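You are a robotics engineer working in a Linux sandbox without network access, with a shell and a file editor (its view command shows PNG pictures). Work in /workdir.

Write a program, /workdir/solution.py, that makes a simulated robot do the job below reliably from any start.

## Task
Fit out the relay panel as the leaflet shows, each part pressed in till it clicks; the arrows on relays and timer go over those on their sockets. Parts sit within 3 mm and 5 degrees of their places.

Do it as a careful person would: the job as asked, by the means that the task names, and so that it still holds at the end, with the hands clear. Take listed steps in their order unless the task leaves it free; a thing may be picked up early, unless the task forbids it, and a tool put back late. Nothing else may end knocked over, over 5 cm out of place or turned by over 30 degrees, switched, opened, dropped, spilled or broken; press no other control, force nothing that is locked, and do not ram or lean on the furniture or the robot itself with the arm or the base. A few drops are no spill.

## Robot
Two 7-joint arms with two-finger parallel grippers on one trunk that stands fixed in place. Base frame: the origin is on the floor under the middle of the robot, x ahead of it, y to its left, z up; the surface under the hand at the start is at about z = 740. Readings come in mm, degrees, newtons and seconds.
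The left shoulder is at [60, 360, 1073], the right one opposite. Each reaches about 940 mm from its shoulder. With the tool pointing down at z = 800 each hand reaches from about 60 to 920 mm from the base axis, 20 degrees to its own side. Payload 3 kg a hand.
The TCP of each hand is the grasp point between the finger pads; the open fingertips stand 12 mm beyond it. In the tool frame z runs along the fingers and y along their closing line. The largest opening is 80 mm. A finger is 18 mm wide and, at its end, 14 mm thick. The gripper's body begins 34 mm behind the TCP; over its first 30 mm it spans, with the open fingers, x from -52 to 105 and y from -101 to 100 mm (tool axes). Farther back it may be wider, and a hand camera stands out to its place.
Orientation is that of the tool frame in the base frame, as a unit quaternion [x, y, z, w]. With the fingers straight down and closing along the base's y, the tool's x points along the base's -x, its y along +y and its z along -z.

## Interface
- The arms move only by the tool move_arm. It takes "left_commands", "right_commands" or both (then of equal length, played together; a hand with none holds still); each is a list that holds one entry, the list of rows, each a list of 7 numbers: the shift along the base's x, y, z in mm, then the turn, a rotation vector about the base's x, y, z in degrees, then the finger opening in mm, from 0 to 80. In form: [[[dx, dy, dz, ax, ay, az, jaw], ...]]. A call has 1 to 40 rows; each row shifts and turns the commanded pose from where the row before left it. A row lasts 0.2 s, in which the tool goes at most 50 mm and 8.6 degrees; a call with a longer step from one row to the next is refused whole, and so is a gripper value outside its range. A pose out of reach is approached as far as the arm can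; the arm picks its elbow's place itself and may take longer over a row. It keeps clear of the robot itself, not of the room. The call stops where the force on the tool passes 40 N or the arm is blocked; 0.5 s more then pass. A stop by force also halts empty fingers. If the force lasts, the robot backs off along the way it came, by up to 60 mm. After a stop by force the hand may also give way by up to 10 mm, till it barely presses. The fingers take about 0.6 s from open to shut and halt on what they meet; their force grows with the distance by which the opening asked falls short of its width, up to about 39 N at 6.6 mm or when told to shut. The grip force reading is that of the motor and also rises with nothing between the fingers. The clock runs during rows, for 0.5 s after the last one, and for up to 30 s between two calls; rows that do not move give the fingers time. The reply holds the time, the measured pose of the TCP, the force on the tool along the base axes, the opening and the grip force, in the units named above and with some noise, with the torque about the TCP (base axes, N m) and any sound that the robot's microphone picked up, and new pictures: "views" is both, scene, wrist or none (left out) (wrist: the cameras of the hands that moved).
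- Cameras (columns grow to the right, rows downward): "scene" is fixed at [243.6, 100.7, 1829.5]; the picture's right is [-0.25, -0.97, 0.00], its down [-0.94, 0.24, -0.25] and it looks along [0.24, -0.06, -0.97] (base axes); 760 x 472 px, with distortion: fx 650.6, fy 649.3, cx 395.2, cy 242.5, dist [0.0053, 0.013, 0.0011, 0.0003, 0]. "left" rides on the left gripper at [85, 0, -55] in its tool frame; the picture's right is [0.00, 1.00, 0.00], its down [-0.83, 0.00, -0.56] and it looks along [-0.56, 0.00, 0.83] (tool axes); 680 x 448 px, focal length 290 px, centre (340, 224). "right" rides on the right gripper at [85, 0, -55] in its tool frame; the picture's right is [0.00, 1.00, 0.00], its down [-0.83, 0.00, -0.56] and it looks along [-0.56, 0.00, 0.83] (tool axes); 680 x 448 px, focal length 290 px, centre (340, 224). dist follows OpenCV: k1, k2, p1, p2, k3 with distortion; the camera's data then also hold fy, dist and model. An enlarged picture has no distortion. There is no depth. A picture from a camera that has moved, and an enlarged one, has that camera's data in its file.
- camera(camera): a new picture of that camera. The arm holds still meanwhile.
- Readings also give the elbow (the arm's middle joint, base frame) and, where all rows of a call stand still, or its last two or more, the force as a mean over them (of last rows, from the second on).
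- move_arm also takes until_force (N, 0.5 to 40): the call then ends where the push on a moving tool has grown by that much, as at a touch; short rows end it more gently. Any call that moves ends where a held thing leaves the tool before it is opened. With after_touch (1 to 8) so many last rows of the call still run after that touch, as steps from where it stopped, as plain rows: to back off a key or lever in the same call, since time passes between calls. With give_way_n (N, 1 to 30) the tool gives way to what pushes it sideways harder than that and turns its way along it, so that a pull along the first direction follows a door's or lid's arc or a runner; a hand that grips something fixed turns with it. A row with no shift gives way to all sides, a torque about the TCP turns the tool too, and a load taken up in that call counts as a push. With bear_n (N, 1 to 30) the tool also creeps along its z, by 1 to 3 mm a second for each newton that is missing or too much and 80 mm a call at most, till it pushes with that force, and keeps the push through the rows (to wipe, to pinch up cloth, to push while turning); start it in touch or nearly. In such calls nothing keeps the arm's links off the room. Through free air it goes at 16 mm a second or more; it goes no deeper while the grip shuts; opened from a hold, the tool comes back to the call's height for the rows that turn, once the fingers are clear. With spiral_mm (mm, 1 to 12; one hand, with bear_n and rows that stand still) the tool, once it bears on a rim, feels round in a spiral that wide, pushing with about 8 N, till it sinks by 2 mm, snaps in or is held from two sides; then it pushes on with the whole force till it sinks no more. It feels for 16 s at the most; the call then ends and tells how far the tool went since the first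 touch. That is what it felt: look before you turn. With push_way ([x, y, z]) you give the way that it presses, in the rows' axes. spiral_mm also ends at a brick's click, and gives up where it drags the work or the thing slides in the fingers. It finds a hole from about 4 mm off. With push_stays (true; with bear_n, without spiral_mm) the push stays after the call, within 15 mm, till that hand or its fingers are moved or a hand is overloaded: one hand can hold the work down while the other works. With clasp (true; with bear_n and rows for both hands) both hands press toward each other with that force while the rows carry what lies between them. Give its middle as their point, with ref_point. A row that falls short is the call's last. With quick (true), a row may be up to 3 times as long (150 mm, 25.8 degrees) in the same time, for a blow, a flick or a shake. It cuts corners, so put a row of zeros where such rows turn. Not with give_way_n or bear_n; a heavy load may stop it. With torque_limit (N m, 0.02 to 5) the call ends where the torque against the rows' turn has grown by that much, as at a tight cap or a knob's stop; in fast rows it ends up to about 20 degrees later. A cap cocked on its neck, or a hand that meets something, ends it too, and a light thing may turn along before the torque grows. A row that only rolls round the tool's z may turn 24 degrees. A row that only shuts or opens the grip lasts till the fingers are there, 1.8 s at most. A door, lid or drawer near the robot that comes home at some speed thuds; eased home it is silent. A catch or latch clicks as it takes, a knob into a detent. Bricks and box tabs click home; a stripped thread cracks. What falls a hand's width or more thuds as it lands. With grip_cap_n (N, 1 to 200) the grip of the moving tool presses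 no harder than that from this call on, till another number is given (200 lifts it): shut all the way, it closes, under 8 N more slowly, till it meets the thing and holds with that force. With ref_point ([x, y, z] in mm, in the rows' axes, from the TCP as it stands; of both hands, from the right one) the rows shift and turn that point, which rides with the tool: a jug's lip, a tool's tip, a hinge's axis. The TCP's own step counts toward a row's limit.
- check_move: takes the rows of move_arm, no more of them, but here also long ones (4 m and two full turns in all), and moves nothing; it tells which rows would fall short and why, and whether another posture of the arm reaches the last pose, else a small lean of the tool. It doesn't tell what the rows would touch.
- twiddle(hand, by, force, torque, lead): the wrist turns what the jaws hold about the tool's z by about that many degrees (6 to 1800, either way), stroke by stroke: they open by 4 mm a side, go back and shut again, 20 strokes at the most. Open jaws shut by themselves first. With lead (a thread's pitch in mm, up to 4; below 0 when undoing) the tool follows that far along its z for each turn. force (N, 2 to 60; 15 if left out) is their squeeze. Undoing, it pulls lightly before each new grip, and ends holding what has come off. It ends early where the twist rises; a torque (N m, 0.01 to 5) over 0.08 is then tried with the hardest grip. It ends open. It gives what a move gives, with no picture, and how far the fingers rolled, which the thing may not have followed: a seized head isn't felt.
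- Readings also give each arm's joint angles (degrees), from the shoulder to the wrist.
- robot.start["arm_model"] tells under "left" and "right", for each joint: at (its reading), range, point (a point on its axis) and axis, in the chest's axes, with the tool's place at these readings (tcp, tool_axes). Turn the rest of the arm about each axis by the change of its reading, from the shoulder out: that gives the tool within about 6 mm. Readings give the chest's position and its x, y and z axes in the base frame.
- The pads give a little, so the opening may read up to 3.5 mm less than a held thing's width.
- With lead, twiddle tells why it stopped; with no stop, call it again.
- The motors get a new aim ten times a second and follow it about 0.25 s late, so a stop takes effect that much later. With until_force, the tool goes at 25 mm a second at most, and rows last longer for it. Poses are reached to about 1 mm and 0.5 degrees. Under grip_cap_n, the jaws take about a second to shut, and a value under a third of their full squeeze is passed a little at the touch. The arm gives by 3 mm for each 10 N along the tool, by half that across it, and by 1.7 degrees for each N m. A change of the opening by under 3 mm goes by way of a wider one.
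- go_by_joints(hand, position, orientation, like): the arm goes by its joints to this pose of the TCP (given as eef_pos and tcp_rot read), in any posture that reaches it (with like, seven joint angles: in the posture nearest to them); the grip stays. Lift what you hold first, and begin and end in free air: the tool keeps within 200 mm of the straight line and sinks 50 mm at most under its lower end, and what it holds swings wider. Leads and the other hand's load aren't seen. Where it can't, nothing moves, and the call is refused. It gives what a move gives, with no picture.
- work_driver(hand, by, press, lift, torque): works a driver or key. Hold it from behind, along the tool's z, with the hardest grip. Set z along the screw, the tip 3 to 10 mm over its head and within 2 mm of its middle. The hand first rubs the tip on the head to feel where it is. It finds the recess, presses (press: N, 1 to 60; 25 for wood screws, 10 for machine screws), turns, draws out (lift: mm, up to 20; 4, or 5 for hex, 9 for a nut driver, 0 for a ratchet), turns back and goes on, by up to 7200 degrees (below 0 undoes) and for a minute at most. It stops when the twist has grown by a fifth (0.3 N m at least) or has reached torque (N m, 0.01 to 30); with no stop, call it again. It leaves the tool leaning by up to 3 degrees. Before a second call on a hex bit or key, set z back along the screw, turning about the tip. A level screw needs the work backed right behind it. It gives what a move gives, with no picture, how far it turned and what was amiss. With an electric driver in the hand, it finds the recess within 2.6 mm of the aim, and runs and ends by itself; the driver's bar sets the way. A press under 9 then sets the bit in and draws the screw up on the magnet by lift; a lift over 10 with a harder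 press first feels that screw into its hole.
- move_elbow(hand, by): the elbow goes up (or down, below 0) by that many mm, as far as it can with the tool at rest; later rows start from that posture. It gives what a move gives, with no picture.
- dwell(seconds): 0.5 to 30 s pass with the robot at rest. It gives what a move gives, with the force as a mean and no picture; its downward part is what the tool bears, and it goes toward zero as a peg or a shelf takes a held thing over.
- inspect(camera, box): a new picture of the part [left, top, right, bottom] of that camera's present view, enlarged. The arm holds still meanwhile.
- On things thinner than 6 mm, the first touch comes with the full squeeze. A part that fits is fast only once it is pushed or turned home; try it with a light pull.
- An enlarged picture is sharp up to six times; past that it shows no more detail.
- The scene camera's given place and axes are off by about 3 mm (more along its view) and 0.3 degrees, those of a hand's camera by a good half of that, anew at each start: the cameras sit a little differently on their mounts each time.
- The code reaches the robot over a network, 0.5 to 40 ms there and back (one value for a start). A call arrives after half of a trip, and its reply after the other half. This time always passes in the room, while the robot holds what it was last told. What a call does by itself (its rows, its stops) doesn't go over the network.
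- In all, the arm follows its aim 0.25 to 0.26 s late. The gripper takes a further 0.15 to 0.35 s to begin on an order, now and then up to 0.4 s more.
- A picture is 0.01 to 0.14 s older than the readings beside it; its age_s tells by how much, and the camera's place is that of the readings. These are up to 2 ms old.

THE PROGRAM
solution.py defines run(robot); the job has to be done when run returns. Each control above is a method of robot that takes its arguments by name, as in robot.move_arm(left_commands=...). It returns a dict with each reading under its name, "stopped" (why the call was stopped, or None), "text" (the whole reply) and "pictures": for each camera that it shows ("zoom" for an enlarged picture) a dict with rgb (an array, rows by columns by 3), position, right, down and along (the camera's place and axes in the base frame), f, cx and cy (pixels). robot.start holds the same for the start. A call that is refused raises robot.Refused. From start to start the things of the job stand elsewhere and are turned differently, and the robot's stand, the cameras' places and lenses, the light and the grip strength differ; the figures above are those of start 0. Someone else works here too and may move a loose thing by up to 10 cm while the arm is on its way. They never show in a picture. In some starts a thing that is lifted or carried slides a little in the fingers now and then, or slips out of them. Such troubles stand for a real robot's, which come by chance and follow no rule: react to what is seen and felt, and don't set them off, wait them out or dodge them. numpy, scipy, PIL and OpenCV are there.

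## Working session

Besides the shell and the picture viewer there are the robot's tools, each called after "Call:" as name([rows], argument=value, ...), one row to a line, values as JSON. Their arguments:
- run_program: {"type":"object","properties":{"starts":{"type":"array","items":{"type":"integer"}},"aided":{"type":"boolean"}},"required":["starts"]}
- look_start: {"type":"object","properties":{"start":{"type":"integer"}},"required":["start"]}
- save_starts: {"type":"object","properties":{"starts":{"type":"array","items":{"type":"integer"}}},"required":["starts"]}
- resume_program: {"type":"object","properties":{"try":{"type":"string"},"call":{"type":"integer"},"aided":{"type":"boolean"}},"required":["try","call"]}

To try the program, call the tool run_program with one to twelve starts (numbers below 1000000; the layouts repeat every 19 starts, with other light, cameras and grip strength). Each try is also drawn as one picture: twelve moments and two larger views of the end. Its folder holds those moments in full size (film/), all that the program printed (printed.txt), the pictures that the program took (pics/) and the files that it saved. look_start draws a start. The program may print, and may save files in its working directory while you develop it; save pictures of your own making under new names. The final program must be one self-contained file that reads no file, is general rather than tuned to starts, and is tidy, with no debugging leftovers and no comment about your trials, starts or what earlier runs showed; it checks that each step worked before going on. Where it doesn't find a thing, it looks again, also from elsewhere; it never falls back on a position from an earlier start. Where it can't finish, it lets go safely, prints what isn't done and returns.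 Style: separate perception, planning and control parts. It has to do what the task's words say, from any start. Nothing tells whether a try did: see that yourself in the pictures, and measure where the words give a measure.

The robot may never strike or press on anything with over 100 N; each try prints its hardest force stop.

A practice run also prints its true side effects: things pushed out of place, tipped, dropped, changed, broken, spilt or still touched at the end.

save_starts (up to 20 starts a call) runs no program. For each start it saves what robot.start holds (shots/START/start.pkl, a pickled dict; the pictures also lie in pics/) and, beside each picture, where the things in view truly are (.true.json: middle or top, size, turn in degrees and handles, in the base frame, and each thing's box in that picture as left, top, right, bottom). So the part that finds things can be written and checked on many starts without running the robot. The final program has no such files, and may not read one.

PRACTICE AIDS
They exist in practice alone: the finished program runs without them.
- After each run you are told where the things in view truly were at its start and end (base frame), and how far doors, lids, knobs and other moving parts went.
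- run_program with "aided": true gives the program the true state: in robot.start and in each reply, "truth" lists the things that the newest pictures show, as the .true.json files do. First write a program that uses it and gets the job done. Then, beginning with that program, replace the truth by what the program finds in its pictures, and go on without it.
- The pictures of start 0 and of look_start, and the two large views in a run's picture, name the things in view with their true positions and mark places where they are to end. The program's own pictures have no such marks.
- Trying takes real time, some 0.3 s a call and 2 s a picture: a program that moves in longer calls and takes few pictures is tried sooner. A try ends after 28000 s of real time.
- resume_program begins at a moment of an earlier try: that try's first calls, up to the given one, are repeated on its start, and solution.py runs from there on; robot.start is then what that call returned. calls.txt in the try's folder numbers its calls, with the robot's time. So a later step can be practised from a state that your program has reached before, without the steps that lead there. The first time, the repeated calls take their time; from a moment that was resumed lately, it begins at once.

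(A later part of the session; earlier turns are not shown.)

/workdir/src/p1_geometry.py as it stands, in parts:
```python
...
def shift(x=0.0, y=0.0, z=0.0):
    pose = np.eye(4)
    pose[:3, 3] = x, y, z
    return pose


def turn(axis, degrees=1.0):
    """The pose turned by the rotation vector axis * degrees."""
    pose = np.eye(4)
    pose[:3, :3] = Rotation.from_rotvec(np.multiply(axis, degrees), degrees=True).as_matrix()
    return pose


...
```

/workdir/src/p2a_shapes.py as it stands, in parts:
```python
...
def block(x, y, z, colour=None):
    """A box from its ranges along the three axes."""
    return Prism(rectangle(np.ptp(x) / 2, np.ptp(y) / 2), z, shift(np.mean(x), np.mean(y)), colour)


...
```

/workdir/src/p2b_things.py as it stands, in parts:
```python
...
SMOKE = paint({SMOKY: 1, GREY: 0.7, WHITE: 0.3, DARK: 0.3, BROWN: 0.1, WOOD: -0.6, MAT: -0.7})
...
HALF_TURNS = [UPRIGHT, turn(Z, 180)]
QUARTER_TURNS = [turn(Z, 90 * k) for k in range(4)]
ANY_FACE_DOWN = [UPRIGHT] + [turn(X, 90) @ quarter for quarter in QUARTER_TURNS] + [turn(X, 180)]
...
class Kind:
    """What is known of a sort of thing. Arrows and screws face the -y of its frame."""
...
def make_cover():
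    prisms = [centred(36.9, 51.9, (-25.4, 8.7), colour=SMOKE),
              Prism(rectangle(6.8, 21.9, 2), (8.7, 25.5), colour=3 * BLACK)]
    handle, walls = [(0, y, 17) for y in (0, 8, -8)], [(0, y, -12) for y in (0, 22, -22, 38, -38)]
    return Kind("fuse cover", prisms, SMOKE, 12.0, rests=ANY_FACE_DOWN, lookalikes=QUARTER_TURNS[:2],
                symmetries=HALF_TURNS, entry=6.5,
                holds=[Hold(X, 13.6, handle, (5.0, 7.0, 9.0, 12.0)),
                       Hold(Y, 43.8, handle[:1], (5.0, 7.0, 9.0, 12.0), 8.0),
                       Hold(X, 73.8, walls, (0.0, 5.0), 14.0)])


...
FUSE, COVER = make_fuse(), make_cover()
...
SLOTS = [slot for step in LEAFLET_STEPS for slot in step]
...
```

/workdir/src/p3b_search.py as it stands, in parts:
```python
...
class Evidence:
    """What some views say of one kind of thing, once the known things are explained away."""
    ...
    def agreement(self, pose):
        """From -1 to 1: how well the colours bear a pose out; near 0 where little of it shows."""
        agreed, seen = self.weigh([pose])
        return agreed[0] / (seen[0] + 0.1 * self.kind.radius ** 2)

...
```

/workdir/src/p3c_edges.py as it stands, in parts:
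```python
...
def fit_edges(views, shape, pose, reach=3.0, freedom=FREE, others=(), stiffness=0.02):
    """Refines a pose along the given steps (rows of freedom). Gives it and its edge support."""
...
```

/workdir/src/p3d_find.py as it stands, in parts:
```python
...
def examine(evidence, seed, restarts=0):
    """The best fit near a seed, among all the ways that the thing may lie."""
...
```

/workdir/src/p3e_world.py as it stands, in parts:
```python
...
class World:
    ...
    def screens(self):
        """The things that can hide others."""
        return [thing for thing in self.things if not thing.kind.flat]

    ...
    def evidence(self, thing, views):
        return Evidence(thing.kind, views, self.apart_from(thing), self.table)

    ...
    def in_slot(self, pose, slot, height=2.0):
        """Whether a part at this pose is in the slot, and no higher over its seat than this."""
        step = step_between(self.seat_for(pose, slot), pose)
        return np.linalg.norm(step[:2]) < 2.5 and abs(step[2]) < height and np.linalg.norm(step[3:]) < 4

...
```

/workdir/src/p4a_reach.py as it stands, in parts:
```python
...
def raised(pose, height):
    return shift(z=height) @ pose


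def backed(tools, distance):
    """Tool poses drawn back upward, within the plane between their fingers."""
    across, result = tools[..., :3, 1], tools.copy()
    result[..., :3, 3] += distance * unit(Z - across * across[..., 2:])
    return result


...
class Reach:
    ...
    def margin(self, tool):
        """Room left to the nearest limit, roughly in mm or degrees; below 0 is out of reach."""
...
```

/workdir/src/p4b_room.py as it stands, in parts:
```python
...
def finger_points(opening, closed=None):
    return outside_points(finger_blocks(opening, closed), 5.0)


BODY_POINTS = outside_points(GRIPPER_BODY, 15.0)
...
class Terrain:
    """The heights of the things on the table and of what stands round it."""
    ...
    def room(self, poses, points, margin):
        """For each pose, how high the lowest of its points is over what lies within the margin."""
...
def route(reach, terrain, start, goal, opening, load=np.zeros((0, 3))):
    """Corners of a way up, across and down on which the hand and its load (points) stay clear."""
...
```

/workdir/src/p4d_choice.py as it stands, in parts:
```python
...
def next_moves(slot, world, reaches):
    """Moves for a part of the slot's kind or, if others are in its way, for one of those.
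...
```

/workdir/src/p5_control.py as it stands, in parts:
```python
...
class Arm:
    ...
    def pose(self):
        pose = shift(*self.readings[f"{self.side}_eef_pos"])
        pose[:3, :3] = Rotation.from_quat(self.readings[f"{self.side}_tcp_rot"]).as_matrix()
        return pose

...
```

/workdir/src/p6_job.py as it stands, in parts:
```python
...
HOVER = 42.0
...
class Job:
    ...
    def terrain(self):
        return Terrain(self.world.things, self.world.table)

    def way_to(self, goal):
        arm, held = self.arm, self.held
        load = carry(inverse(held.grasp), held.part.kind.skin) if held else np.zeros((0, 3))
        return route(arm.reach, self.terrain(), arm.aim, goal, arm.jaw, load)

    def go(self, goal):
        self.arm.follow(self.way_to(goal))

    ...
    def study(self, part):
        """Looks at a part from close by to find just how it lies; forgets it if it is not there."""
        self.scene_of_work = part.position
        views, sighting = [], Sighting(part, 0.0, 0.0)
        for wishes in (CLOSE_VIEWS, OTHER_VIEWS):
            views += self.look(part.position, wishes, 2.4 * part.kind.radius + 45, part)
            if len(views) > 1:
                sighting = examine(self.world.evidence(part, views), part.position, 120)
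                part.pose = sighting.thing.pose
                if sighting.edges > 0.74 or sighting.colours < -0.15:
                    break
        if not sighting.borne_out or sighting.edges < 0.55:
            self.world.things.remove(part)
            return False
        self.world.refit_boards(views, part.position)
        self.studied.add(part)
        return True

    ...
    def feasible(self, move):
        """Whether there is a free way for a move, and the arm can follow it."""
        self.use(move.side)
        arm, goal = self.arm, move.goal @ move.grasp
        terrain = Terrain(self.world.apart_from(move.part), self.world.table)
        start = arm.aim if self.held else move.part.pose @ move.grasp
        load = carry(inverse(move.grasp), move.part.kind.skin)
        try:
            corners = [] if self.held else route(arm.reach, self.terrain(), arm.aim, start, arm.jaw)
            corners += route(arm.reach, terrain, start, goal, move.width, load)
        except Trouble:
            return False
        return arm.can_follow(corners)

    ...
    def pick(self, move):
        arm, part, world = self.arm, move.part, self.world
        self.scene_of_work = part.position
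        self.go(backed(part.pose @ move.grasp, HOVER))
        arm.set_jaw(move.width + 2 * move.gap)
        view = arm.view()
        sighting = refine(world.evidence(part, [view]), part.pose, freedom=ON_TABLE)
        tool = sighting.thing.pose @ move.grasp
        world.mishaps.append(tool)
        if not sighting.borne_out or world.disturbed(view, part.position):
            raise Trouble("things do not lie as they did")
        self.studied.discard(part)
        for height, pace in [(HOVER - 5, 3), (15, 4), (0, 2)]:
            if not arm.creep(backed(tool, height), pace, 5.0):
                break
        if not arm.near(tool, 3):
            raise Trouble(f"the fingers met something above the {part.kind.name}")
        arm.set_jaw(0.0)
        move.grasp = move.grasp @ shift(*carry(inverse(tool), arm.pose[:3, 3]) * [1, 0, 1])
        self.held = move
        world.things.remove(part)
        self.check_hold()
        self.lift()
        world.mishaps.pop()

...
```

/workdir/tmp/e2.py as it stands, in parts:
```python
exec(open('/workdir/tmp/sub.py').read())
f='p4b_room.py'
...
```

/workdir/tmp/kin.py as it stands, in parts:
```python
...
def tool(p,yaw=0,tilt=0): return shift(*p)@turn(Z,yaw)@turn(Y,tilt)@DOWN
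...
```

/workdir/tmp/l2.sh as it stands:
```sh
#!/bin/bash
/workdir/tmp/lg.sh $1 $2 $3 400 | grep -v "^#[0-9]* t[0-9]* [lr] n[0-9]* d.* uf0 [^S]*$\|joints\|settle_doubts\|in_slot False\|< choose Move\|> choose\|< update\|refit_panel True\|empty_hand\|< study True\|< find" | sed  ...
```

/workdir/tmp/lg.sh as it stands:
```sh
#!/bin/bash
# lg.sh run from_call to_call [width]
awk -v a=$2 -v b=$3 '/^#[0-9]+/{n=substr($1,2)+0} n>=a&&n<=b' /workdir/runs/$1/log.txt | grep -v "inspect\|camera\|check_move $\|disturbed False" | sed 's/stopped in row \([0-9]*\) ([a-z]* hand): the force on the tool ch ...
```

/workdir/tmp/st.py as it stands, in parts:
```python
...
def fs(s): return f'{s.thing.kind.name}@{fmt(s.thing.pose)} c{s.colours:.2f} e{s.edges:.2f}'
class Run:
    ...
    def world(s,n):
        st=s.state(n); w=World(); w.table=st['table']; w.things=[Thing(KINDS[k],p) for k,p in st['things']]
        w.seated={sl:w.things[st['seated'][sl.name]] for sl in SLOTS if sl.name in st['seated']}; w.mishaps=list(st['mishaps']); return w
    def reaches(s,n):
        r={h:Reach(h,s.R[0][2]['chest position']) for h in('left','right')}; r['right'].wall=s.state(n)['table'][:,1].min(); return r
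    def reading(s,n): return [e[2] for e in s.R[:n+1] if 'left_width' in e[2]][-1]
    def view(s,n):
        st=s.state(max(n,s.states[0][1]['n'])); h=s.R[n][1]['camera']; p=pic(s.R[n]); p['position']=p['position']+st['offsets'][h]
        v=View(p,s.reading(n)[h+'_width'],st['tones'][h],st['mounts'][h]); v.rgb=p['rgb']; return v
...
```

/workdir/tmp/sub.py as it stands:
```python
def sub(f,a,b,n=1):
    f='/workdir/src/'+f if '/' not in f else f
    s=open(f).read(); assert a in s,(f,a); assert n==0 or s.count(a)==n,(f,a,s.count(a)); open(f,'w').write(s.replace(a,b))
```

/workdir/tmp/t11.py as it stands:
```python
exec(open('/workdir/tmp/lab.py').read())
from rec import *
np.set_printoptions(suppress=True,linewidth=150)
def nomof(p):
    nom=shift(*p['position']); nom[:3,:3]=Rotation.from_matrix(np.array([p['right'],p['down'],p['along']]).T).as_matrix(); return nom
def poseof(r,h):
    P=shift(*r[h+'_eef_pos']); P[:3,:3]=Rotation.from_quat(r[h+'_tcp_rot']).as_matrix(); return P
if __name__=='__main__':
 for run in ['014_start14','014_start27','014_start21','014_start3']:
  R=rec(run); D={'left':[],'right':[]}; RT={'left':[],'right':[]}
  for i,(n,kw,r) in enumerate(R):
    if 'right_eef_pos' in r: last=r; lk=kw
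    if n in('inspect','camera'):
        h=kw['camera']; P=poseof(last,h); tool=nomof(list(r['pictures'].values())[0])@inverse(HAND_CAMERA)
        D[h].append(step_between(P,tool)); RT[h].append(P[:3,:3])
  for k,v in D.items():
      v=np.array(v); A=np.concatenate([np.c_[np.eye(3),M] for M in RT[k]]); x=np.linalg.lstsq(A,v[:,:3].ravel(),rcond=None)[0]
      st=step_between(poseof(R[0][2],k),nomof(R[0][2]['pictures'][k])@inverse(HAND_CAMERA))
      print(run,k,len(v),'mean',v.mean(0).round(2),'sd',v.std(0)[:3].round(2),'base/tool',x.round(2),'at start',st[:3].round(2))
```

```bash
cd /workdir; sh tmp/lg.sh 028_start127 676 690 170; echo; echo ==== 130; sh tmp/l2.sh 028_start130 480 540 170; echo ==== 128;  sh tmp/l2.sh 028_start128 425 460 170
```

```text
#676 t1070 l n8 d[8.3, 17.5, 16.5] uf0 -> [588.1, 220.6, 899.6] F[1.0, 0.5, 0.5] w79.4 
#677 t1072 l n8 d[8.3, 17.5, 16.5] uf0 -> [597.1, 239.0, 916.7] F[-0.1, 0.1, 0.3] w79.4 
#680 t1075 l n8 d[-91.0, -200.3, 0.0] uf0 -> [505.8, 38.1, 916.4] F[-1.0, 1.1, 0.9] w79.4 
#683 t1077 l n6 d[91.0, 79.5, 0.0] uf0 -> [596.8, 117.7, 915.9] F[0.2, 0.5, 0.3] w79.4 
< examine S(relay@[554.3, 134.3, 771.2]y89.9t0.0 c0.76 e0.94)  [1.6s]
< study True  [13.8s]
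< choose Move(relay@[554.3, 134.3, 771.2]y89.9t0.0 left grasp[0.0, 0.0, 21.5] lean0.0 w34.0 gap8.0  rel8.0 -> [654.1, 69.7, 787.0]y11.1t0.0 relay K2 c0.0)  [16.6s]
< in_slot False [554.3, 134.3, 771.2]y89.9t0.0 seat [654.1, 69.7, 787.0]y11.1t0.0 [0.0s]
> pick Move(relay@[554.3, 134.3, 771.2]y89.9t0.0 left grasp[0.0, 0.0, 21.5] lean0.0 w34.0 gap8.0  rel8.0 -> [654.1, 69.7, 787.0]y11.1t0.0 relay K2 c0.0)
#686 t1081 l n8 d[-21.1, 9.0, -40.7] uf0 -> [575.3, 126.5, 875.8] F[-0.1, 1.0, 0.4] w79.4 
#687 t1083 l n8 d[-21.1, 9.0, -40.7] uf0 -> [554.1, 135.9, 834.5] F[0.5, -0.3, -0.3] w79.4 
#688 t1085 l n3 d[0.0, 0.0, 0.0] uf0 -> [554.0, 135.8, 834.5] F[0.3, -0.2, -0.4] w49.7 
< hover S(relay@[552.9, 132.2, 771.2]y85.4t0.0 c-0.86 e0.22) from [554.3, 134.3, 771.2]y89.9t0.0
! pick things do not lie as they did
PRINT relay K2: things do not lie as they did
> empty_hand
#690 t1086 l n3 d[0.0, 0.0, 0.0] uf0 -> [554.0, 135.8, 834.4] F[0.3, -0.1, -0.4] w49.7 

==== 130
#482 t784 l n4 d[0.0, 0.0, -16.1] uf6 -> [503.1, -5.6, 844.5] F[0.1, -0.7, -0.2] w13.7 
< fit_in_hand S(fuse cover@[503.7, -5.4, 821.8]y-83.2t0.1 c0.85 e0.86)
< choose_for_held Move(fuse cover@[503.7, -5.4, 821.8]y-83.2t0.1 left grasp[-0.1, -0.6, 22.7] lean0.0 w13.6 gap0.0  rel8.0 -> [505.7, -4.1, 779.3]y-83.0t0.0 fuse cover c0
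> press_in
#486 t788 l n2 d[1.2, 0.4, -5.2] uf4 -> [506.1, -5.4, 839.4] F[-0.1, -0.2, -0.8] w13.7 
#487 t790 l n7 d[-0.3, 0.4, -24.1] uf4 -> [505.2, -2.8, 816.0] F[0.5, 0.0, -1.0] w13.7 
< fit_in_hand S(fuse cover@[505.7, -2.8, 793.4]y-82.9t0.2 c0.79 e0.85)
#490 t793 l n4 d[-0.2, 0.0, -3.6] uf4 -> [505.4, -2.7, 812.1] F[-0.4, -1.3, -0.8] w13.7 
#491 t798 l n21 d[0.0, 0.0, -16.4] uf17 -> [504.4, -3.3, 800.6] F[-4.6, -0.3, 11.3] w13.7  heard: snap
< press_in True 
> let_go
#494 t802 l n11 d[0.0, 0.0, 42.0] uf6 -> [505.0, -3.4, 842.0] F[0.5, 0.9, 0.9] w29.7 
> confirm fuse cover@[504.8, -3.4, 778.2]y-82.9t0.0 fuse cover
< glance S(fuse cover@[505.3, -3.7, 777.3]y-83.0t0.0 c0.65 e0.67)
> study fuse cover@[504.8, -3.4, 778.2]y-82.9t0.0
< examine S(fuse cover@[505.1, -3.7, 761.0]y-82.8t180.0 c0.80 e0.83) 
! confirm the fuse cover is not home
PRINT fuse cover: the fuse cover is not home
> look_round [504.8, -3.4, 778.2]
> study fuse cover@[505.3, -5.3, 761.1]y-82.9t177.1
< examine S(fuse cover@[504.8, -3.8, 778.0]y97.1t0.0 c0.83 e0.85) 
> pick Move(fuse cover@[504.8, -3.8, 778.0]y97.1t0.0 left grasp[0.0, 0.0, 22.0] lean0.0 w13.6 gap8.0  rel8.0 -> [505.3, -3.7, 779.3]y-83.1t0.0 fuse cover c0.0)
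< hover S(fuse cover@[504.9, -3.5, 778.0]y97.4t0.0 c0.66 e0.80)
#534 t860 l n2 d[0.1, 0.4, -5.0] uf5 -> [504.1, -2.7, 835.5] F[0.2, 0.1, -0.1] w29.3 
#535 t862 l n6 d[0.2, -0.2, -21.5] uf5 -> [504.1, -2.5, 813.9] F[0.3, -0.5, -1.2] w29.3 
#536 t864 l n8 d[0.2, -0.3, -14.7] uf5 -> [504.0, -3.3, 801.2] F[0.2, -0.7, 0.5] w29.3 
#538 t868 l n8 d[0.0, 0.0, 22.0] uf20 -> [505.4, -1.9, 822.6] F[0.4, 0.4, -0.7] w13.7  heard: pop
==== 128
< examine S(timer@[779.4, -411.0, 783.1]y-84.9t0.0 c0.79 e0.91) 
> study fuse cover@[679.8, 201.6, 774.7]y-64.0t0.0
< examine S(fuse cover@[679.6, 201.8, 775.2]y116.2t0.0 c0.66 e0.86) 
> pick Move(fuse cover@[679.6, 201.8, 775.2]y116.2t0.0 right grasp[0.0, 9.4, 23.9] lean11.3 w13.6 gap8.0  rel8.0 -> [760.4, -103.3, 779.3]y172.9t0.0 fuse cover c7.9)
< hover S(fuse cover@[679.5, 201.8, 775.2]y116.2t0.0 c0.79 e0.82)
#453 t684 r n2 d[-0.2, -0.0, -5.0] uf5 -> [670.4, 199.4, 833.4] F[0.0, 0.3, -0.6] w29.6 
#454 t685 r n5 d[0.7, -1.7, -19.4] uf5 -> [671.2, 198.0, 814.2] F[0.1, -0.7, 1.2] w29.6 
#455 t687 r n8 d[-0.0, -0.1, -15.0] uf5 -> [671.5, 197.8, 799.1] F[-0.7, 0.0, 0.3] w29.6 
#457 t691 r n8 d[0.0, 0.0, 22.0] uf20 -> [672.1, 198.1, 821.9] F[0.7, -0.1, -0.2] w0.2 stopped in row 8 (right hand): the held thing left the tool; the commanded pose is 
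! pick the fuse cover is not in the fingers
PRINT fuse cover: the fuse cover is not in the fingers
PRINT The fuse cover is out of the fingers.
#460 t697 r n10 d[0.0, 0.0, 48.1] uf10 -> [672.5, 198.2, 869.6] F[0.0, 0.5, -0.3] w7.4 
> look_round [672.1, 198.0, 821.7]
```

```bash
cd /workdir; echo ==== 127; sh tmp/l2.sh 028_start127 325 385 170; echo ==== 130; sh tmp/l2.sh 028_start130 235 256 170;  sh tmp/l2.sh 028_start130 315 331 170
```

```text
==== 127
> study fuse cover@[533.5, 35.9, 793.8]y-167.3t24.3
< examine S(fuse cover@[533.5, 36.2, 793.6]y-167.3t24.4 c0.92 e0.83) 
> pick Move(fuse cover@[533.5, 36.2, 793.6]y-167.3t24.4 left grasp[0.0, 0.0, 22.0] lean0.0 w13.6 gap8.0  rel8.0 -> [513.8, 7.2, 779.3]y-168.9t0.0 fuse cover c3.1)
< hover S(fuse cover@[533.5, 36.0, 793.6]y-167.3t24.4 c0.82 e0.83)
#340 t499 l n2 d[-1.8, -0.6, -4.7] uf5 -> [553.8, 45.0, 848.3] F[0.8, 0.6, -0.2] w30.0 
#341 t500 l n6 d[-8.0, -1.7, -20.6] uf5 -> [546.1, 43.3, 827.3] F[0.6, 0.2, 0.0] w30.0 
#342 t503 l n8 d[-5.5, -1.1, -13.9] uf5 -> [540.6, 42.1, 814.0] F[0.2, -0.6, -0.2] w30.0 
#344 t506 l n8 d[0.0, 0.0, 22.0] uf20 -> [540.5, 42.3, 836.4] F[0.5, -0.2, -0.4] w13.4 
#348 t513 l n4 d[0.0, 0.0, -16.1] uf6 -> [514.3, 6.4, 844.7] F[-0.4, 0.0, -1.0] w13.3 
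< fit_in_hand S(fuse cover@[514.4, 9.1, 815.9]y-168.6t2.9 c0.75 e0.79)
PRINT fuse cover: the fuse cover is not seen in the fingers
#352 t518 l n12 d[0.0, 0.0, 12.0] uf5 -> [514.1, 6.8, 856.3] F[-0.2, 0.1, 0.0] w13.3 
< choose_for_held Move(fuse cover@[533.5, 36.2, 793.6]y-167.3t24.4 left grasp[0.0, 0.5, 22.6] lean0.0 w13.6 gap0.0  rel8.0 -> [564.0, -126.0, 765.4]y90.0t0.0 None c0.2) 
#357 t531 l n6 d[0.0, 0.0, -30.0] uf6 -> [564.4, -126.8, 830.4] F[0.3, 1.0, -1.1] w13.3 
> put_down
#358 t532 l n2 d[-0.3, 0.2, -5.1] uf4 -> [563.7, -126.2, 824.8] F[-0.9, 0.6, -0.7] w13.3 
#359 t534 l n9 d[-0.0, 0.1, -33.0] uf4 -> [563.9, -127.0, 797.8] F[-0.2, 0.1, -0.5] w13.3 STOP9n
! put_down something lies in the way
#360 t535 l n29 d[0.0, 0.0, -57.8] uf3 -> [563.7, -126.9, 797.6] F[-0.5, -0.2, -0.9] w13.3 STOP3n
> let_go
#362 t539 l n11 d[0.0, 0.0, 42.0] uf6 -> [563.8, -126.6, 839.2] F[0.9, 0.1, 0.3] w29.3 
#363 t541 l n7 d[0.0, 0.0, 30.5] uf10 -> [563.7, -126.6, 871.0] F[0.9, 0.3, -0.4] w29.3 
> look_round [563.7, -126.9, 797.6]
> study fuse cover@[568.4, -127.6, 765.0]y89.7t0.0
==== 130
< examine S(fuse@[589.7, 36.0, 747.3]y-65.2t0.0 c0.85 e0.95) 
> pick Move(fuse@[589.7, 36.0, 747.3]y-65.2t0.0 left grasp[3.2, 0.0, 15.1] lean12.0 w16.0 gap8.0 PINCH rel8.0 -> [618.0, 36.0, 747.2]y54.8t0.0 None c12.0)
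#248 t385 l n5 d[0.0, 0.0, -21.2] uf6 -> [592.2, 32.3, 804.8] F[0.3, 0.4, 0.4] w79.8 
< hover S(fuse@[589.6, 36.2, 747.3]y-65.4t0.0 c0.77 e0.84)
#251 t388 l n2 d[-0.5, 0.4, -5.1] uf5 -> [591.7, 32.8, 800.2] F[0.0, -0.2, 0.4] w31.7 
#252 t390 l n6 d[-0.2, 0.1, -22.2] uf5 -> [592.4, 32.6, 777.3] F[0.4, -0.6, 0.0] w31.7 
#253 t392 l n8 d[-0.4, 0.2, -15.0] uf5 -> [590.3, 31.5, 762.7] F[0.4, -0.5, 0.6] w31.7 
! pick the fuse is not in the fingers
PRINT front fuse: the fuse is not in the fingers
PRINT The fuse is out of the fingers.
< examine S(fuse@[595.5, 33.1, 747.4]y-72.0t0.0 c0.84 e0.94) 
> pick Move(fuse@[595.5, 33.1, 747.4]y-72.0t0.0 left grasp[-3.2, -0.0, 15.2] lean12.0 w14.0 gap8.0 PINCH rel8.0 -> [672.0, -72.0, 747.2]y-72.0t0.0 None c12.2)
#321 t528 l n6 d[0.0, 0.0, -29.2] uf6 -> [597.6, 37.2, 804.7] F[-0.9, 0.5, -1.0] w0.2 
< hover S(fuse@[595.4, 33.3, 747.4]y-72.1t0.0 c0.53 e0.84)
#324 t531 l n3 d[-3.3, -0.8, -5.1] uf5 -> [593.1, 36.3, 800.8] F[-0.5, 0.0, -0.4] w30.1 
#325 t533 l n6 d[0.4, 0.0, -22.4] uf5 -> [593.0, 35.2, 778.0] F[0.1, -0.6, 0.3] w30.1 
#326 t535 l n8 d[0.4, 0.4, -15.1] uf5 -> [594.5, 35.3, 763.0] F[-0.2, -0.4, 0.6] w30.1 
#329 t538 l n8 d[0.0, 0.0, 22.0] uf20 -> [595.0, 33.8, 768.1] F[0.7, 0.1, 0.3] w0.3 stopped in row 3 (left hand): the held thing left the tool; the commanded pose is now 
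! pick the fuse is not in the fingers
PRINT front fuse: the fuse is not in the fingers
PRINT The fuse is out of the fingers.
```

```bash
cd /workdir; python3 - <<'EOF'
exec(open('tmp/sub.py').read())
sub('src/p2b_things.py','''    return Kind("fuse cover", prisms, SMOKE, 12.0, rests=ANY_FACE_DOWN, lookalikes=QUARTER_TURNS[:2],
                symmetries=HALF_TURNS, entry=6.5,
''','''    lookalikes = QUARTER_TURNS[:2] + [shift(z=sum(prisms[0].heights)) @ turn(X, 180)]
    return Kind("fuse cover", prisms, SMOKE, 12.0, rests=ANY_FACE_DOWN, lookalikes=lookalikes,
                symmetries=HALF_TURNS, entry=6.5,
''')
sub('src/p3e_world.py','abs(step[2]) < height','-3 < step[2] < height')
sub('src/p6_job.py','''            corners = [] if self.held else route(arm.reach, self.terrain(), arm.aim, start, arm.jaw)
            corners += route(arm.reach, terrain, start, goal, move.width, load)
''','''            corners = [] if self.held else self.way_to(backed(start, HOVER)) + [start]
            corners += route(arm.reach, terrain, start, raised(goal, HOVER), move.width, load) + [goal]
''')
sub('src/p6_job.py','''        self.scene_of_work = part.position
        self.go(backed(part.pose @ move.grasp, HOVER))
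''','''        self.scene_of_work = part.position
        world.mishaps.append(part.pose @ move.grasp)  # unless the pick works out
        self.go(backed(part.pose @ move.grasp, HOVER))
''')
sub('src/p6_job.py','''        tool = sighting.thing.pose @ move.grasp
        world.mishaps.append(tool)
''','''        tool = sighting.thing.pose @ move.grasp
''')
EOF
cat > tmp/r124.py <<'EOF'
exec(open('/workdir/tmp/st.py').read())
R=Run('028_start124'); n=351; w=R.world(n); reaches=R.reaches(n); slot=SLOTS[3]
r=R.reading(n); aim=poseof(r,'left')
mv=next_moves(slot,w,reaches)
for m in (mv[:6]+mv[6::8]):
    reach=reaches[m.side]; start=m.part.pose@m.grasp; T=Terrain(w.things,w.table)
    try: route(reach,T,aim if m.side=='left' else poseof(r,'right'),backed(start,HOVER),80); ok='ok'
    except Trouble: ok='NO'
    print(m.side,round(m.cost,1),m.slot and m.slot.name,'margins',reach.margin(start).round(1),reach.margin(backed(start,HOVER)).round(1),'room',T.room(backed(start,HOVER),np.r_[BODY_POINTS,finger_points(80)],18).round(1),ok)
R=Run('028_start130')
ns=[i for i in range(495,530) if R.R[i][0]=='inspect']; print(ns)
w=R.world(497); part=[t for t in w.things if t.kind is COVER][0]
vs=[R.view(i) for i in ns[1:4]]
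print(fs(examine(w.evidence(part,vs),part.position,120)))
EOF
OMP_NUM_THREADS=1 python3 tmp/r124.py
```

```text
Traceback (most recent call last):
  File "/workdir/tmp/r124.py", line 7, in <module>
    try: route(reach,T,aim if m.side=='left' else poseof(r,'right'),backed(start,HOVER),80); ok='ok'
                                                                                 ^^^^^
NameError: name 'HOVER' is not defined. Did you mean: 'COVER'?
```

```bash
cd /workdir; sed -i '2i HOVER=42.0' tmp/r124.py; OMP_NUM_THREADS=1 python3 tmp/r124.py
```

```text
left 6.6 fuse cover margins 2.8 -11.4 room [39.] NO
left 6.6 fuse cover margins 2.8 -11.4 room [39.] NO
left 7.4 fuse cover margins 2.0 -12.3 room [40.5] NO
left 7.4 fuse cover margins 2.0 -12.3 room [40.5] NO
left 7.7 fuse cover margins 7.7 -6.7 room [38.9] ok
left 7.7 fuse cover margins 7.7 -6.7 room [38.9] ok
left 8.2 fuse cover margins 1.2 -13.2 room [42.2] NO
left 9.2 fuse cover margins 31.2 16.9 room [41.] ok
left 10.1 fuse cover margins 4.9 -9.8 room [44.5] NO
left 11.1 fuse cover margins 25.7 11.5 room [43.] ok
left 13.6 fuse cover margins 35.3 34.1 room [25.8] ok
[495, 499, 502, 505, 523, 526, 529]
fuse cover@[505.1, -3.6, 777.7]y97.2t0.0 c0.85 e0.84
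```

```bash
cd /workdir; cat tmp/a4.py | head -30; cat > tmp/ih.py <<'EOF'
exec(open('/workdir/tmp/st.py').read())
import re,glob,sys,gc
for d in sorted(glob.glob('/workdir/runs/02[78]_*'))[int(sys.argv[1])::2]:
    run=d.split('/')[-1]; L=open(d+'/log.txt').read().split('\n'); cases=[]; last=[]
    for l in L:
        m=re.match(r'#(\d+) inspect',l)
        if m: last=int(m.group(1))
        m=re.match(r'< fit_in_hand S\(fuse cover@(\[.*?\])y(\S+)t(\S+) ',l)
        if m and float(m.group(3))<3: cases.append((last,eval(m.group(1)),float(m.group(2))))
    if not cases: continue
    R=Run(run); out=[]
    for n,p,y in cases[:4]:
        v=R.view(n); w=R.world(n); others=[t for t in w.screens() if t.kind is not COVER]
        pose=shift(*p)@turn(Z,y); ev=Evidence(COVER,[v],others); axes=v.tool[:3,:3].T; fr=np.block([[axes,np.zeros((3,3))],[np.zeros(3),axes[1]]])
        r=[]
        for q in (pose,pose@COVER.lookalikes[2]):
            f,s=fit_edges([v],COVER.shape,q,3.0,fr,others); r.append(0.5*ev.agreement(f)+1.5*s)
        out.append('%.2f'%(r[0]-r[1]))
    print(run,out,flush=True); del R; gc.collect()
EOF
export OMP_NUM_THREADS=1; python3 tmp/ih.py 0 > tmp/o1 2>&1 & python3 tmp/ih.py 1 > tmp/o2 2>&1; wait; cat tmp/o1 tmp/o2
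```

```text
import sys
ARG=sys.argv[1:]; sys.argv=['x','y']
exec(open('/workdir/tmp/a3.py').read())
old=fit_in_hand
def new(views,kind,pose,others): return fit_in_hand(views[0],kind,pose,others)
S=[o for o in D if o['tilt0']<1 and (o['truth']['tilt']<2 or o['kind']=='fuse' and np.linalg.norm(o['p']-o['truth']['centre'])<2 and o['tilt']<1)]
S=S[int(ARG[0])::int(ARG[1])]; rng=np.random.default_rng(0)
res={}
for o in S:
    v=mkview(o); kind=KINDS[o['kind']]; T=[t for t in held_out(o) if not t.kind.flat]; ax=v.tool[:3,:3].T
    for mode in ('asis','slid','swung'):
        st=start(o); 
        if mode!='asis':
            st=placed(st,o['p'] if np.linalg.norm(o['p']-o['truth']['centre'])<1.5 else np.array(o['truth']['centre']))
            d=Z*rng.uniform(2,12)+rng.normal(size=3)*1.5; d-=ax[1]*(d@ax[1]); st=stepped(st,np.r_[d,0,0,0])
            if mode=='swung':
                tcp=v.tool[:3,3]; st=shift(*tcp)@turn(ax[1],rng.normal()*10)@shift(*-tcp)@st
        for name,f in (('old',lambda:old([v],kind,st)),('new',lambda:new([v],kind,st,T))):
            if name=='old' and len(ARG)>2: continue
            t=time.time(); s=f(); d,dt=err(o,s.thing.pose)
            if o['kind']=='fuse': dt=abs(90-angle_between(s.thing.pose[:3,0],Z))
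            dy=wrap(heading(s.thing.pose[:3,0])-o['truth']['yaw']); dy=wrap(2*dy)/2 if 'fuse' in o['kind'] else dy; bad=np.linalg.norm(d)>2.6 or abs(dt)>3.5 or abs(dy)>4 and o['kind']!='fuse'
            res.setdefault((mode,name),[]).append((bad,time.time()-t,not s.borne_out))
            if bad and name=='new' or not s.borne_out and name=='new': print(o['run'],o['n'],o['kind'],mode,d.round(1),round(dt,1),round(dy),'c%.2f e%.2f'%(s.colours,s.edges),flush=True)
for k,v in res.items(): print(k,len(v),'bad',sum(x[0] for x in v),'rejected',sum(x[2] for x in v),'time',np.mean([x[1] for x in v]).round(2))
027_start120 ['0.16', '0.22', '0.16']
027_start122 ['0.18', '0.13', '0.10']
028_start126 ['0.10', '0.26']
028_start128 ['0.07', '0.07']
028_start130 ['0.14', '0.12', '0.12', '0.14']
027_start121 ['-0.01', '0.12', '0.15']
027_start123 ['0.09', '0.13', '0.13']
028_start125 ['0.16', '0.16']
028_start127 ['-0.01', '0.20', '0.08']
028_start129 ['0.04', '0.05']
028_start131 ['0.07', '0.11', '0.06']
```

```bash
cd /workdir; python3 build.py dev -0.3 5
```

```text
2439 lines
```

Call:
run_program(starts=[132,133,134,135,136,137,138,143], aided=true)

```text
start 132: the program ran to its end; ended at 1248 s after 790 calls; force stops 0; side effects: none; picture: runs/029_start132/film.png
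truly, at the start (base frame, mm): relay panel middle [639.0, -125.0, 759.0], turned -88.0 degrees; cartridge fuse middle [616.0, 143.0, 757.0], turned 31.0 degrees; cartridge fuse middle [513.0, -29.0, 747.0], turned -78.0 degrees; cartridge fuse middle [775.0, 93.0, 747.0], turned -56.0 degrees; fuse cover middle [568.0, 267.0, 775.0], turned -120.0 degrees; amber relay middle [767.0, -81.0, 771.0], turned 54.0 degrees; amber relay middle [623.0, -408.0, 777.0], turned 90.0 degrees; amber relay middle [489.0, -111.0, 771.0], turned 82.0 degrees; blue timer middle [477.0, -293.0, 774.0], turned 165.0 degrees; green terminal plug middle [757.0, -422.0, 754.0], turned 116.0 degrees; orange terminal plug middle [472.0, -482.0, 754.0], turned 122.0 degrees; relay board middle [624.0, -390.0, 752.0], turned -90.0 degrees; fuse board middle [606.0, 191.0, 750.0], turned -90.0 degrees
truly, at the end (base frame, mm): relay panel middle [629.0, -66.0, 759.0], turned -87.0 degrees; cartridge fuse middle [657.0, 31.0, 773.0], turned 93.0 degrees; cartridge fuse middle [624.0, 29.0, 773.0], turned -87.0 degrees; cartridge fuse middle [591.0, 28.0, 773.0], turned -87.0 degrees; fuse cover middle [624.0, 30.0, 779.0], turned 93.0 degrees; amber relay middle [665.0, -118.0, 787.0], turned -88.0 degrees; amber relay middle [594.0, -57.0, 787.0], turned -88.0 degrees; amber relay middle [662.0, -54.0, 787.0], turned -87.0 degrees; blue timer middle [597.0, -121.0, 789.0], turned -87.0 degrees; green terminal plug middle [664.0, -180.0, 767.0], turned -88.0 degrees; orange terminal plug middle [604.0, -183.0, 767.0], turned -87.0 degrees
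#103 middle fuse: the hand met something on the way
#104 The fuse is out of the fingers.
#607 timer: the hand met something on the way
#608 The timer is out of the fingers.
#790 All parts are home.
real 1235 cpu 235

start 133: the program ran to its end; ended at 1623 s after 1034 calls; force stops 0; side effects: none; picture: runs/029_start133/film.png
truly, at the start (base frame, mm): relay panel middle [490.0, 44.0, 759.0], turned -90.0 degrees; cartridge fuse middle [557.0, 284.0, 757.0], turned 103.0 degrees; cartridge fuse middle [354.0, 317.0, 755.0], turned -11.0 degrees; cartridge fuse middle [331.0, 133.0, 747.0], turned -155.0 degrees; fuse cover middle [397.0, 440.0, 770.0], turned 107.0 degrees; amber relay middle [548.0, -103.0, 770.0], turned 175.0 degrees; amber relay middle [607.0, -169.0, 771.0], turned 143.0 degrees; amber relay middle [368.0, -359.0, 771.0], turned 53.0 degrees; blue timer middle [479.0, -271.0, 784.0], turned -69.0 degrees; green terminal plug middle [620.0, -274.0, 754.0], turned -38.0 degrees; orange terminal plug middle [363.0, -8.0, 755.0], turned -20.0 degrees; relay board middle [474.0, -240.0, 752.0], turned -90.0 degrees; fuse board middle [477.0, 317.0, 750.0], turned -91.0 degrees; relay panel leaflet middle [814.0, -5.0, 873.0], turned -110.0 degrees
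truly, at the end (base frame, mm): relay panel middle [489.0, 45.0, 759.0], turned -90.0 degrees; cartridge fuse middle [456.0, 141.0, 773.0], turned 90.0 degrees; cartridge fuse middle [522.0, 141.0, 773.0], turned -90.0 degrees; cartridge fuse middle [489.0, 140.0, 773.0], turned -90.0 degrees; fuse cover middle [489.0, 141.0, 779.0], turned 90.0 degrees; amber relay middle [524.0, -9.0, 787.0], turned -90.0 degrees; amber relay middle [523.0, 55.0, 787.0], turned -90.0 degrees; amber relay middle [455.0, 55.0, 788.0], turned -91.0 degrees; blue timer middle [456.0, -9.0, 789.0], turned -90.0 degrees; green terminal plug middle [520.0, -71.0, 768.0], turned -90.0 degrees; orange terminal plug middle [460.0, -72.0, 767.0], turned -90.0 degrees
#360 relay K2: the part left the fingers on the way
#361 The relay is out of the fingers.
#451 relay K2: the hand met something on the way
#452 The relay is out of the fingers.
#679 relay K3: the hand met something on the way
#730 timer: the hand met something on the way
#731 The timer is out of the fingers.
#900 orange plug X2: the hand met something on the way
#901 The orange plug is out of the fingers.
#936 orange plug X2: the fingers met something above the orange plug
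#1034 All parts are home.
real 1655 cpu 304

start 134: the program ran to its end; ended at 2356 s after 1405 calls; force stops 0; side effects: none; picture: runs/029_start134/film.png
truly, at the start (base frame, mm): relay panel middle [528.0, -87.0, 759.0], turned -4.0 degrees; cartridge fuse middle [421.0, 117.0, 757.0], turned 22.0 degrees; cartridge fuse middle [676.0, 93.0, 747.0], turned -156.0 degrees; cartridge fuse middle [491.0, 103.0, 757.0], turned 98.0 degrees; fuse cover middle [607.0, 197.0, 775.0], turned -95.0 degrees; amber relay middle [543.0, -283.0, 781.0], turned 159.0 degrees; amber relay middle [388.0, -409.0, 771.0], turned -87.0 degrees; amber relay middle [358.0, -289.0, 757.0], turned -109.0 degrees; blue timer middle [641.0, -429.0, 784.0], turned 59.0 degrees; green terminal plug middle [488.0, -404.0, 757.0], turned -122.0 degrees; orange terminal plug middle [435.0, -229.0, 754.0], turned 54.0 degrees; relay board middle [531.0, -380.0, 752.0], turned -89.0 degrees; fuse board middle [526.0, 176.0, 750.0], turned -86.0 degrees
truly, at the end (base frame, mm): relay panel middle [525.0, -86.0, 759.0], turned -2.0 degrees; cartridge fuse middle [430.0, -82.0, 773.0], turned 178.0 degrees; cartridge fuse middle [428.0, -115.0, 773.0], turned -2.0 degrees; cartridge fuse middle [431.0, -49.0, 773.0], turned 178.0 degrees; fuse cover middle [429.0, -82.0, 779.0], turned 178.0 degrees; amber relay middle [516.0, -51.0, 787.0], turned -2.0 degrees; amber relay middle [580.0, -54.0, 787.0], turned -2.0 degrees; amber relay middle [514.0, -119.0, 787.0], turned -2.0 degrees; blue timer middle [578.0, -122.0, 789.0], turned -2.0 degrees; green terminal plug middle [642.0, -60.0, 769.0], turned -2.0 degrees; orange terminal plug middle [640.0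, -120.0, 767.0], turned -2.0 degrees
#181 back fuse: the hand met something on the way
#182 The fuse is out of the fingers.
#336 front fuse: the hand met something on the way
#337 The fuse is out of the fingers.
#369 front fuse: things do not lie as they did
#713 timer: the hand met something on the way
#714 The timer is out of the fingers.
#1033 green plug X1: the hand met something on the way
#1034 The green plug is out of the fingers.
#1065 green plug X1: the hand met something on the way down
#1101 green plug X1: the green plug is not in the fingers
#1102 The green plug is out of the fingers.
#1132 green plug X1: the hand met something on the way down
#1168 green plug X1: the green plug is not in the fingers
#1405 All parts are home.
real 2409 cpu 564

start 135: the program ran to its end; ended at 1153 s after 772 calls; force stops 0; side effects: none; picture: runs/029_start135/film.png
truly, at the start (base frame, mm): relay panel middle [654.0, 90.0, 759.0], turned -90.0 degrees; cartridge fuse middle [465.0, 203.0, 747.0], turned -57.0 degrees; cartridge fuse middle [540.0, 110.0, 747.0], turned 174.0 degrees; cartridge fuse middle [732.0, 455.0, 757.0], turned -137.0 degrees; fuse cover middle [575.0, 338.0, 775.0], turned 100.0 degrees; amber relay middle [488.0, -313.0, 771.0], turned -139.0 degrees; amber relay middle [769.0, 62.0, 771.0], turned -93.0 degrees; amber relay middle [476.0, 54.0, 771.0], turned 7.0 degrees; blue timer middle [768.0, -76.0, 774.0], turned -149.0 degrees; green terminal plug middle [711.0, -257.0, 764.0], turned -112.0 degrees; orange terminal plug middle [570.0, -269.0, 764.0], turned -163.0 degrees; relay board middle [606.0, -194.0, 752.0], turned -86.0 degrees; fuse board middle [645.0, 387.0, 750.0], turned -88.0 degrees
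truly, at the end (base frame, mm): relay panel middle [654.0, 90.0, 759.0], turned -90.0 degrees; cartridge fuse middle [621.0, 186.0, 773.0], turned -90.0 degrees; cartridge fuse middle [654.0, 186.0, 773.0], turned 90.0 degrees; cartridge fuse middle [687.0, 186.0, 773.0], turned -90.0 degrees; fuse cover middle [654.0, 186.0, 779.0], turned 90.0 degrees; amber relay middle [620.0, 100.0, 787.0], turned -90.0 degrees; amber relay middle [688.0, 36.0, 787.0], turned -90.0 degrees; amber relay middle [688.0, 100.0, 787.0], turned -90.0 degrees; blue timer middle [620.0, 36.0, 789.0], turned -90.0 degrees; green terminal plug middle [684.0, -26.0, 767.0], turned -90.0 degrees; orange terminal plug middle [624.0, -26.0, 767.0], turned -90.0 degrees
#108 middle fuse: the hand met something on the way
#109 The fuse is out of the fingers.
#142 middle fuse: things do not lie as they did
#415 relay K3: the hand met something on the way
#416 The relay is out of the fingers.
#499 timer: the hand met something on the way
#500 The timer is out of the fingers.
#579 green plug X1: the hand met something on the way
#580 The green plug is out of the fingers.
#772 All parts are home.
real 1136 cpu 208

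start 136: the program ran to its end; ended at 1335 s after 853 calls; force stops 0; side effects: none; picture: runs/029_start136/film.png
truly, at the start (base frame, mm): relay panel middle [604.0, -60.0, 759.0], turned -90.0 degrees; cartridge fuse middle [427.0, 97.0, 747.0], turned -32.0 degrees; cartridge fuse middle [564.0, 176.0, 757.0], turned -46.0 degrees; cartridge fuse middle [468.0, -104.0, 747.0], turned -15.0 degrees; fuse cover middle [489.0, 314.0, 772.0], turned -37.0 degrees; amber relay middle [715.0, -109.0, 771.0], turned -164.0 degrees; amber relay middle [420.0, -34.0, 771.0], turned -130.0 degrees; amber relay middle [472.0, -161.0, 771.0], turned -101.0 degrees; blue timer middle [733.0, -261.0, 774.0], turned 136.0 degrees; green terminal plug middle [417.0, -146.0, 754.0], turned -153.0 degrees; orange terminal plug middle [474.0, -209.0, 754.0], turned 135.0 degrees; fuse board middle [594.0, 244.0, 750.0], turned -85.0 degrees; relay board middle [536.0, -365.0, 752.0], turned -82.0 degrees; relay panel leaflet middle [864.0, 38.0, 873.0], turned -86.0 degrees
truly, at the end (base frame, mm): relay panel middle [605.0, -60.0, 759.0], turned -90.0 degrees; cartridge fuse middle [604.0, 35.0, 773.0], turned -90.0 degrees; cartridge fuse middle [571.0, 35.0, 773.0], turned -90.0 degrees; cartridge fuse middle [637.0, 36.0, 773.0], turned 90.0 degrees; fuse cover middle [604.0, 36.0, 779.0], turned 90.0 degrees; amber relay middle [570.0, -50.0, 787.0], turned -90.0 degrees; amber relay middle [638.0, -50.0, 787.0], turned -90.0 degrees; amber relay middle [639.0, -114.0, 787.0], turned -89.0 degrees; blue timer middle [571.0, -114.0, 789.0], turned -90.0 degrees; green terminal plug middle [635.0, -176.0, 768.0], turned -89.0 degrees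; orange terminal plug middle [575.0, -177.0, 768.0], turned -89.0 degrees
#102 middle fuse: the hand met something on the way
#103 The fuse is out of the fingers.
#171 middle fuse: things do not lie as they did
#445 fuse cover: the hand met something on the way
#446 The fuse cover is out of the fingers.
#611 relay K3: the hand met something on the way
#612 The relay is out of the fingers.
#853 All parts are home.
real 1424 cpu 287

start 137: the program ran to its end; ended at 3219 s after 1910 calls; force stops 0; side effects: none; picture: runs/029_start137/film.png
truly, at the start (base frame, mm): relay panel middle [533.0, -64.0, 759.0], turned -85.0 degrees; cartridge fuse middle [652.0, 93.0, 747.0], turned -65.0 degrees; cartridge fuse middle [726.0, 150.0, 757.0], turned -112.0 degrees; cartridge fuse middle [641.0, 352.0, 747.0], turned 169.0 degrees; fuse cover middle [686.0, 258.0, 775.0], turned 140.0 degrees; amber relay middle [658.0, -62.0, 771.0], turned -28.0 degrees; amber relay middle [781.0, -237.0, 771.0], turned 90.0 degrees; amber relay middle [605.0, -454.0, 771.0], turned 124.0 degrees; blue timer middle [738.0, -167.0, 757.0], turned 95.0 degrees; green terminal plug middle [758.0, -69.0, 754.0], turned 137.0 degrees; orange terminal plug middle [792.0, -323.0, 747.0], turned -90.0 degrees; fuse board middle [624.0, 220.0, 750.0], turned -90.0 degrees; relay board middle [624.0, -340.0, 752.0], turned -90.0 degrees; relay panel leaflet middle [918.0, -16.0, 873.0], turned -88.0 degrees
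truly, at the end (base frame, mm): relay panel middle [523.0, -66.0, 759.0], turned -89.0 degrees; cartridge fuse middle [489.0, 29.0, 773.0], turned -89.0 degrees; cartridge fuse middle [522.0, 30.0, 773.0], turned -89.0 degrees; cartridge fuse middle [555.0, 30.0, 773.0], turned 91.0 degrees; fuse cover middle [522.0, 30.0, 778.0], turned -89.0 degrees; amber relay middle [489.0, -56.0, 787.0], turned -89.0 degrees; amber relay middle [558.0, -119.0, 787.0], turned -89.0 degrees; amber relay middle [557.0, -55.0, 787.0], turned -89.0 degrees; blue timer middle [490.0, -120.0, 789.0], turned -89.0 degrees; green terminal plug middle [555.0, -182.0, 768.0], turned -89.0 degrees; orange terminal plug middle [495.0, -183.0, 767.0], turned -89.0 degrees
#142 back fuse: the hand met something on the way
#143 The fuse is out of the fingers.
#255 front fuse: the hand met something on the way
#256 The fuse is out of the fingers.
#339 fuse cover: the hand met something on the way
#340 The fuse cover is out of the fingers.
#512 relay K1: the part left the fingers on the way
#513 The relay is out of the fingers.
#561 relay K1: the hand met something on the way
#562 The relay is out of the fingers.
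#639 relay K2: things do not lie as they did
#810 relay K3: the part left the fingers on the way
#938 relay K3: the hand met something on the way
#1166 timer: the hand met something on the way
#1167 The timer is out of the fingers.
#1297 green plug X1: the hand met something on the way
#1298 The green plug is out of the fingers.
#1336 green plug X1: the green plug is not in the fingers
#1337 The green plug is out of the fingers.
#1374 green plug X1: the green plug is not in the fingers
#1588 green plug X1: the part left the fingers on the way
#1755 orange plug X2: things do not lie as they did
#1910 All parts are home.
real 3102 cpu 746

start 138: the program ran to its end; ended at 2381 s after 1415 calls; force stops 0; side effects: none; picture: runs/029_start138/film.png
truly, at the start (base frame, mm): relay panel middle [515.0, 43.0, 759.0], turned -92.0 degrees; cartridge fuse middle [550.0, 301.0, 757.0], turned 117.0 degrees; cartridge fuse middle [387.0, 197.0, 747.0], turned 14.0 degrees; cartridge fuse middle [606.0, 236.0, 747.0], turned 61.0 degrees; fuse cover middle [525.0, 437.0, 773.0], turned -108.0 degrees; amber relay middle [632.0, -147.0, 771.0], turned -141.0 degrees; amber relay middle [382.0, -235.0, 781.0], turned 58.0 degrees; amber relay middle [338.0, -79.0, 757.0], turned 35.0 degrees; blue timer middle [325.0, -12.0, 774.0], turned -168.0 degrees; green terminal plug middle [461.0, -374.0, 747.0], turned -161.0 degrees; orange terminal plug middle [545.0, -327.0, 764.0], turned 43.0 degrees; relay board middle [474.0, -240.0, 752.0], turned -90.0 degrees; relay panel leaflet middle [778.0, -7.0, 873.0], turned -89.0 degrees; fuse board middle [474.0, 320.0, 750.0], turned -90.0 degrees
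truly, at the end (base frame, mm): relay panel middle [515.0, 43.0, 759.0], turned -92.0 degrees; cartridge fuse middle [518.0, 138.0, 773.0], turned -92.0 degrees; cartridge fuse middle [485.0, 140.0, 773.0], turned 88.0 degrees; cartridge fuse middle [551.0, 137.0, 773.0], turned 88.0 degrees; fuse cover middle [518.0, 139.0, 779.0], turned -92.0 degrees; amber relay middle [481.0, 54.0, 787.0], turned -93.0 degrees; amber relay middle [549.0, 52.0, 787.0], turned -92.0 degrees; amber relay middle [547.0, -12.0, 787.0], turned -92.0 degrees; blue timer middle [479.0, -10.0, 789.0], turned -92.0 degrees; green terminal plug middle [541.0, -74.0, 767.0], turned -92.0 degrees; orange terminal plug middle [481.0, -72.0, 767.0], turned -93.0 degrees
#144 middle fuse: the hand met something on the way
#145 The fuse is out of the fingers.
#298 back fuse: the hand met something on the way
#299 The fuse is out of the fingers.
#524 relay K1: the hand met something on the way
#525 The relay is out of the fingers.
#799 relay K3: the hand met something on the way
#800 The relay is out of the fingers.
#835 relay K3: the fingers met something above the relay
#917 relay K3: the part left the fingers on the way
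#1173 orange plug X2: the hand met something on the way
#1174 The orange plug is out of the fingers.
#1415 All parts are home.
real 2521 cpu 595

start 143: the program ran to its end; ended at 1630 s after 980 calls; force stops 0; side effects: none; picture: runs/029_start143/film.png
truly, at the start (base frame, mm): relay panel middle [634.0, -15.0, 759.0], turned -89.0 degrees; cartridge fuse middle [765.0, 88.0, 747.0], turned 125.0 degrees; cartridge fuse middle [460.0, 74.0, 747.0], turned 54.0 degrees; cartridge fuse middle [582.0, 190.0, 757.0], turned 103.0 degrees; fuse cover middle [764.0, 233.0, 772.0], turned -23.0 degrees; amber relay middle [641.0, -388.0, 781.0], turned 66.0 degrees; amber relay middle [779.0, -221.0, 771.0], turned 84.0 degrees; amber relay middle [526.0, -348.0, 781.0], turned 122.0 degrees; blue timer middle [751.0, -304.0, 774.0], turned -26.0 degrees; green terminal plug middle [502.0, -68.0, 754.0], turned -50.0 degrees; orange terminal plug middle [479.0, -324.0, 755.0], turned 96.0 degrees; relay board middle [624.0, -290.0, 752.0], turned -90.0 degrees; fuse board middle [617.0, 275.0, 750.0], turned -88.0 degrees
truly, at the end (base frame, mm): relay panel middle [634.0, -15.0, 759.0], turned -89.0 degrees; cartridge fuse middle [665.0, 81.0, 773.0], turned 91.0 degrees; cartridge fuse middle [632.0, 81.0, 773.0], turned 91.0 degrees; cartridge fuse middle [599.0, 80.0, 773.0], turned 91.0 degrees; fuse cover middle [632.0, 81.0, 779.0], turned -89.0 degrees; amber relay middle [668.0, -68.0, 787.0], turned -90.0 degrees; amber relay middle [667.0, -4.0, 787.0], turned -90.0 degrees; amber relay middle [599.0, -5.0, 787.0], turned -90.0 degrees; blue timer middle [600.0, -69.0, 789.0], turned -89.0 degrees; green terminal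 plug middle [665.0, -130.0, 768.0], turned -90.0 degrees; orange terminal plug middle [605.0, -131.0, 767.0], turned -89.0 degrees
#264 fuse cover: the hand met something on the way
#265 The fuse cover is out of the fingers.
#484 timer: the hand met something on the way
#485 The timer is out of the fingers.
#603 green plug X1: the hand met something on the way
#604 The green plug is out of the fingers.
#786 green plug X1: the part left the fingers on the way
#787 The green plug is out of the fingers.
#980 All parts are home.
real 1718 cpu 373
```

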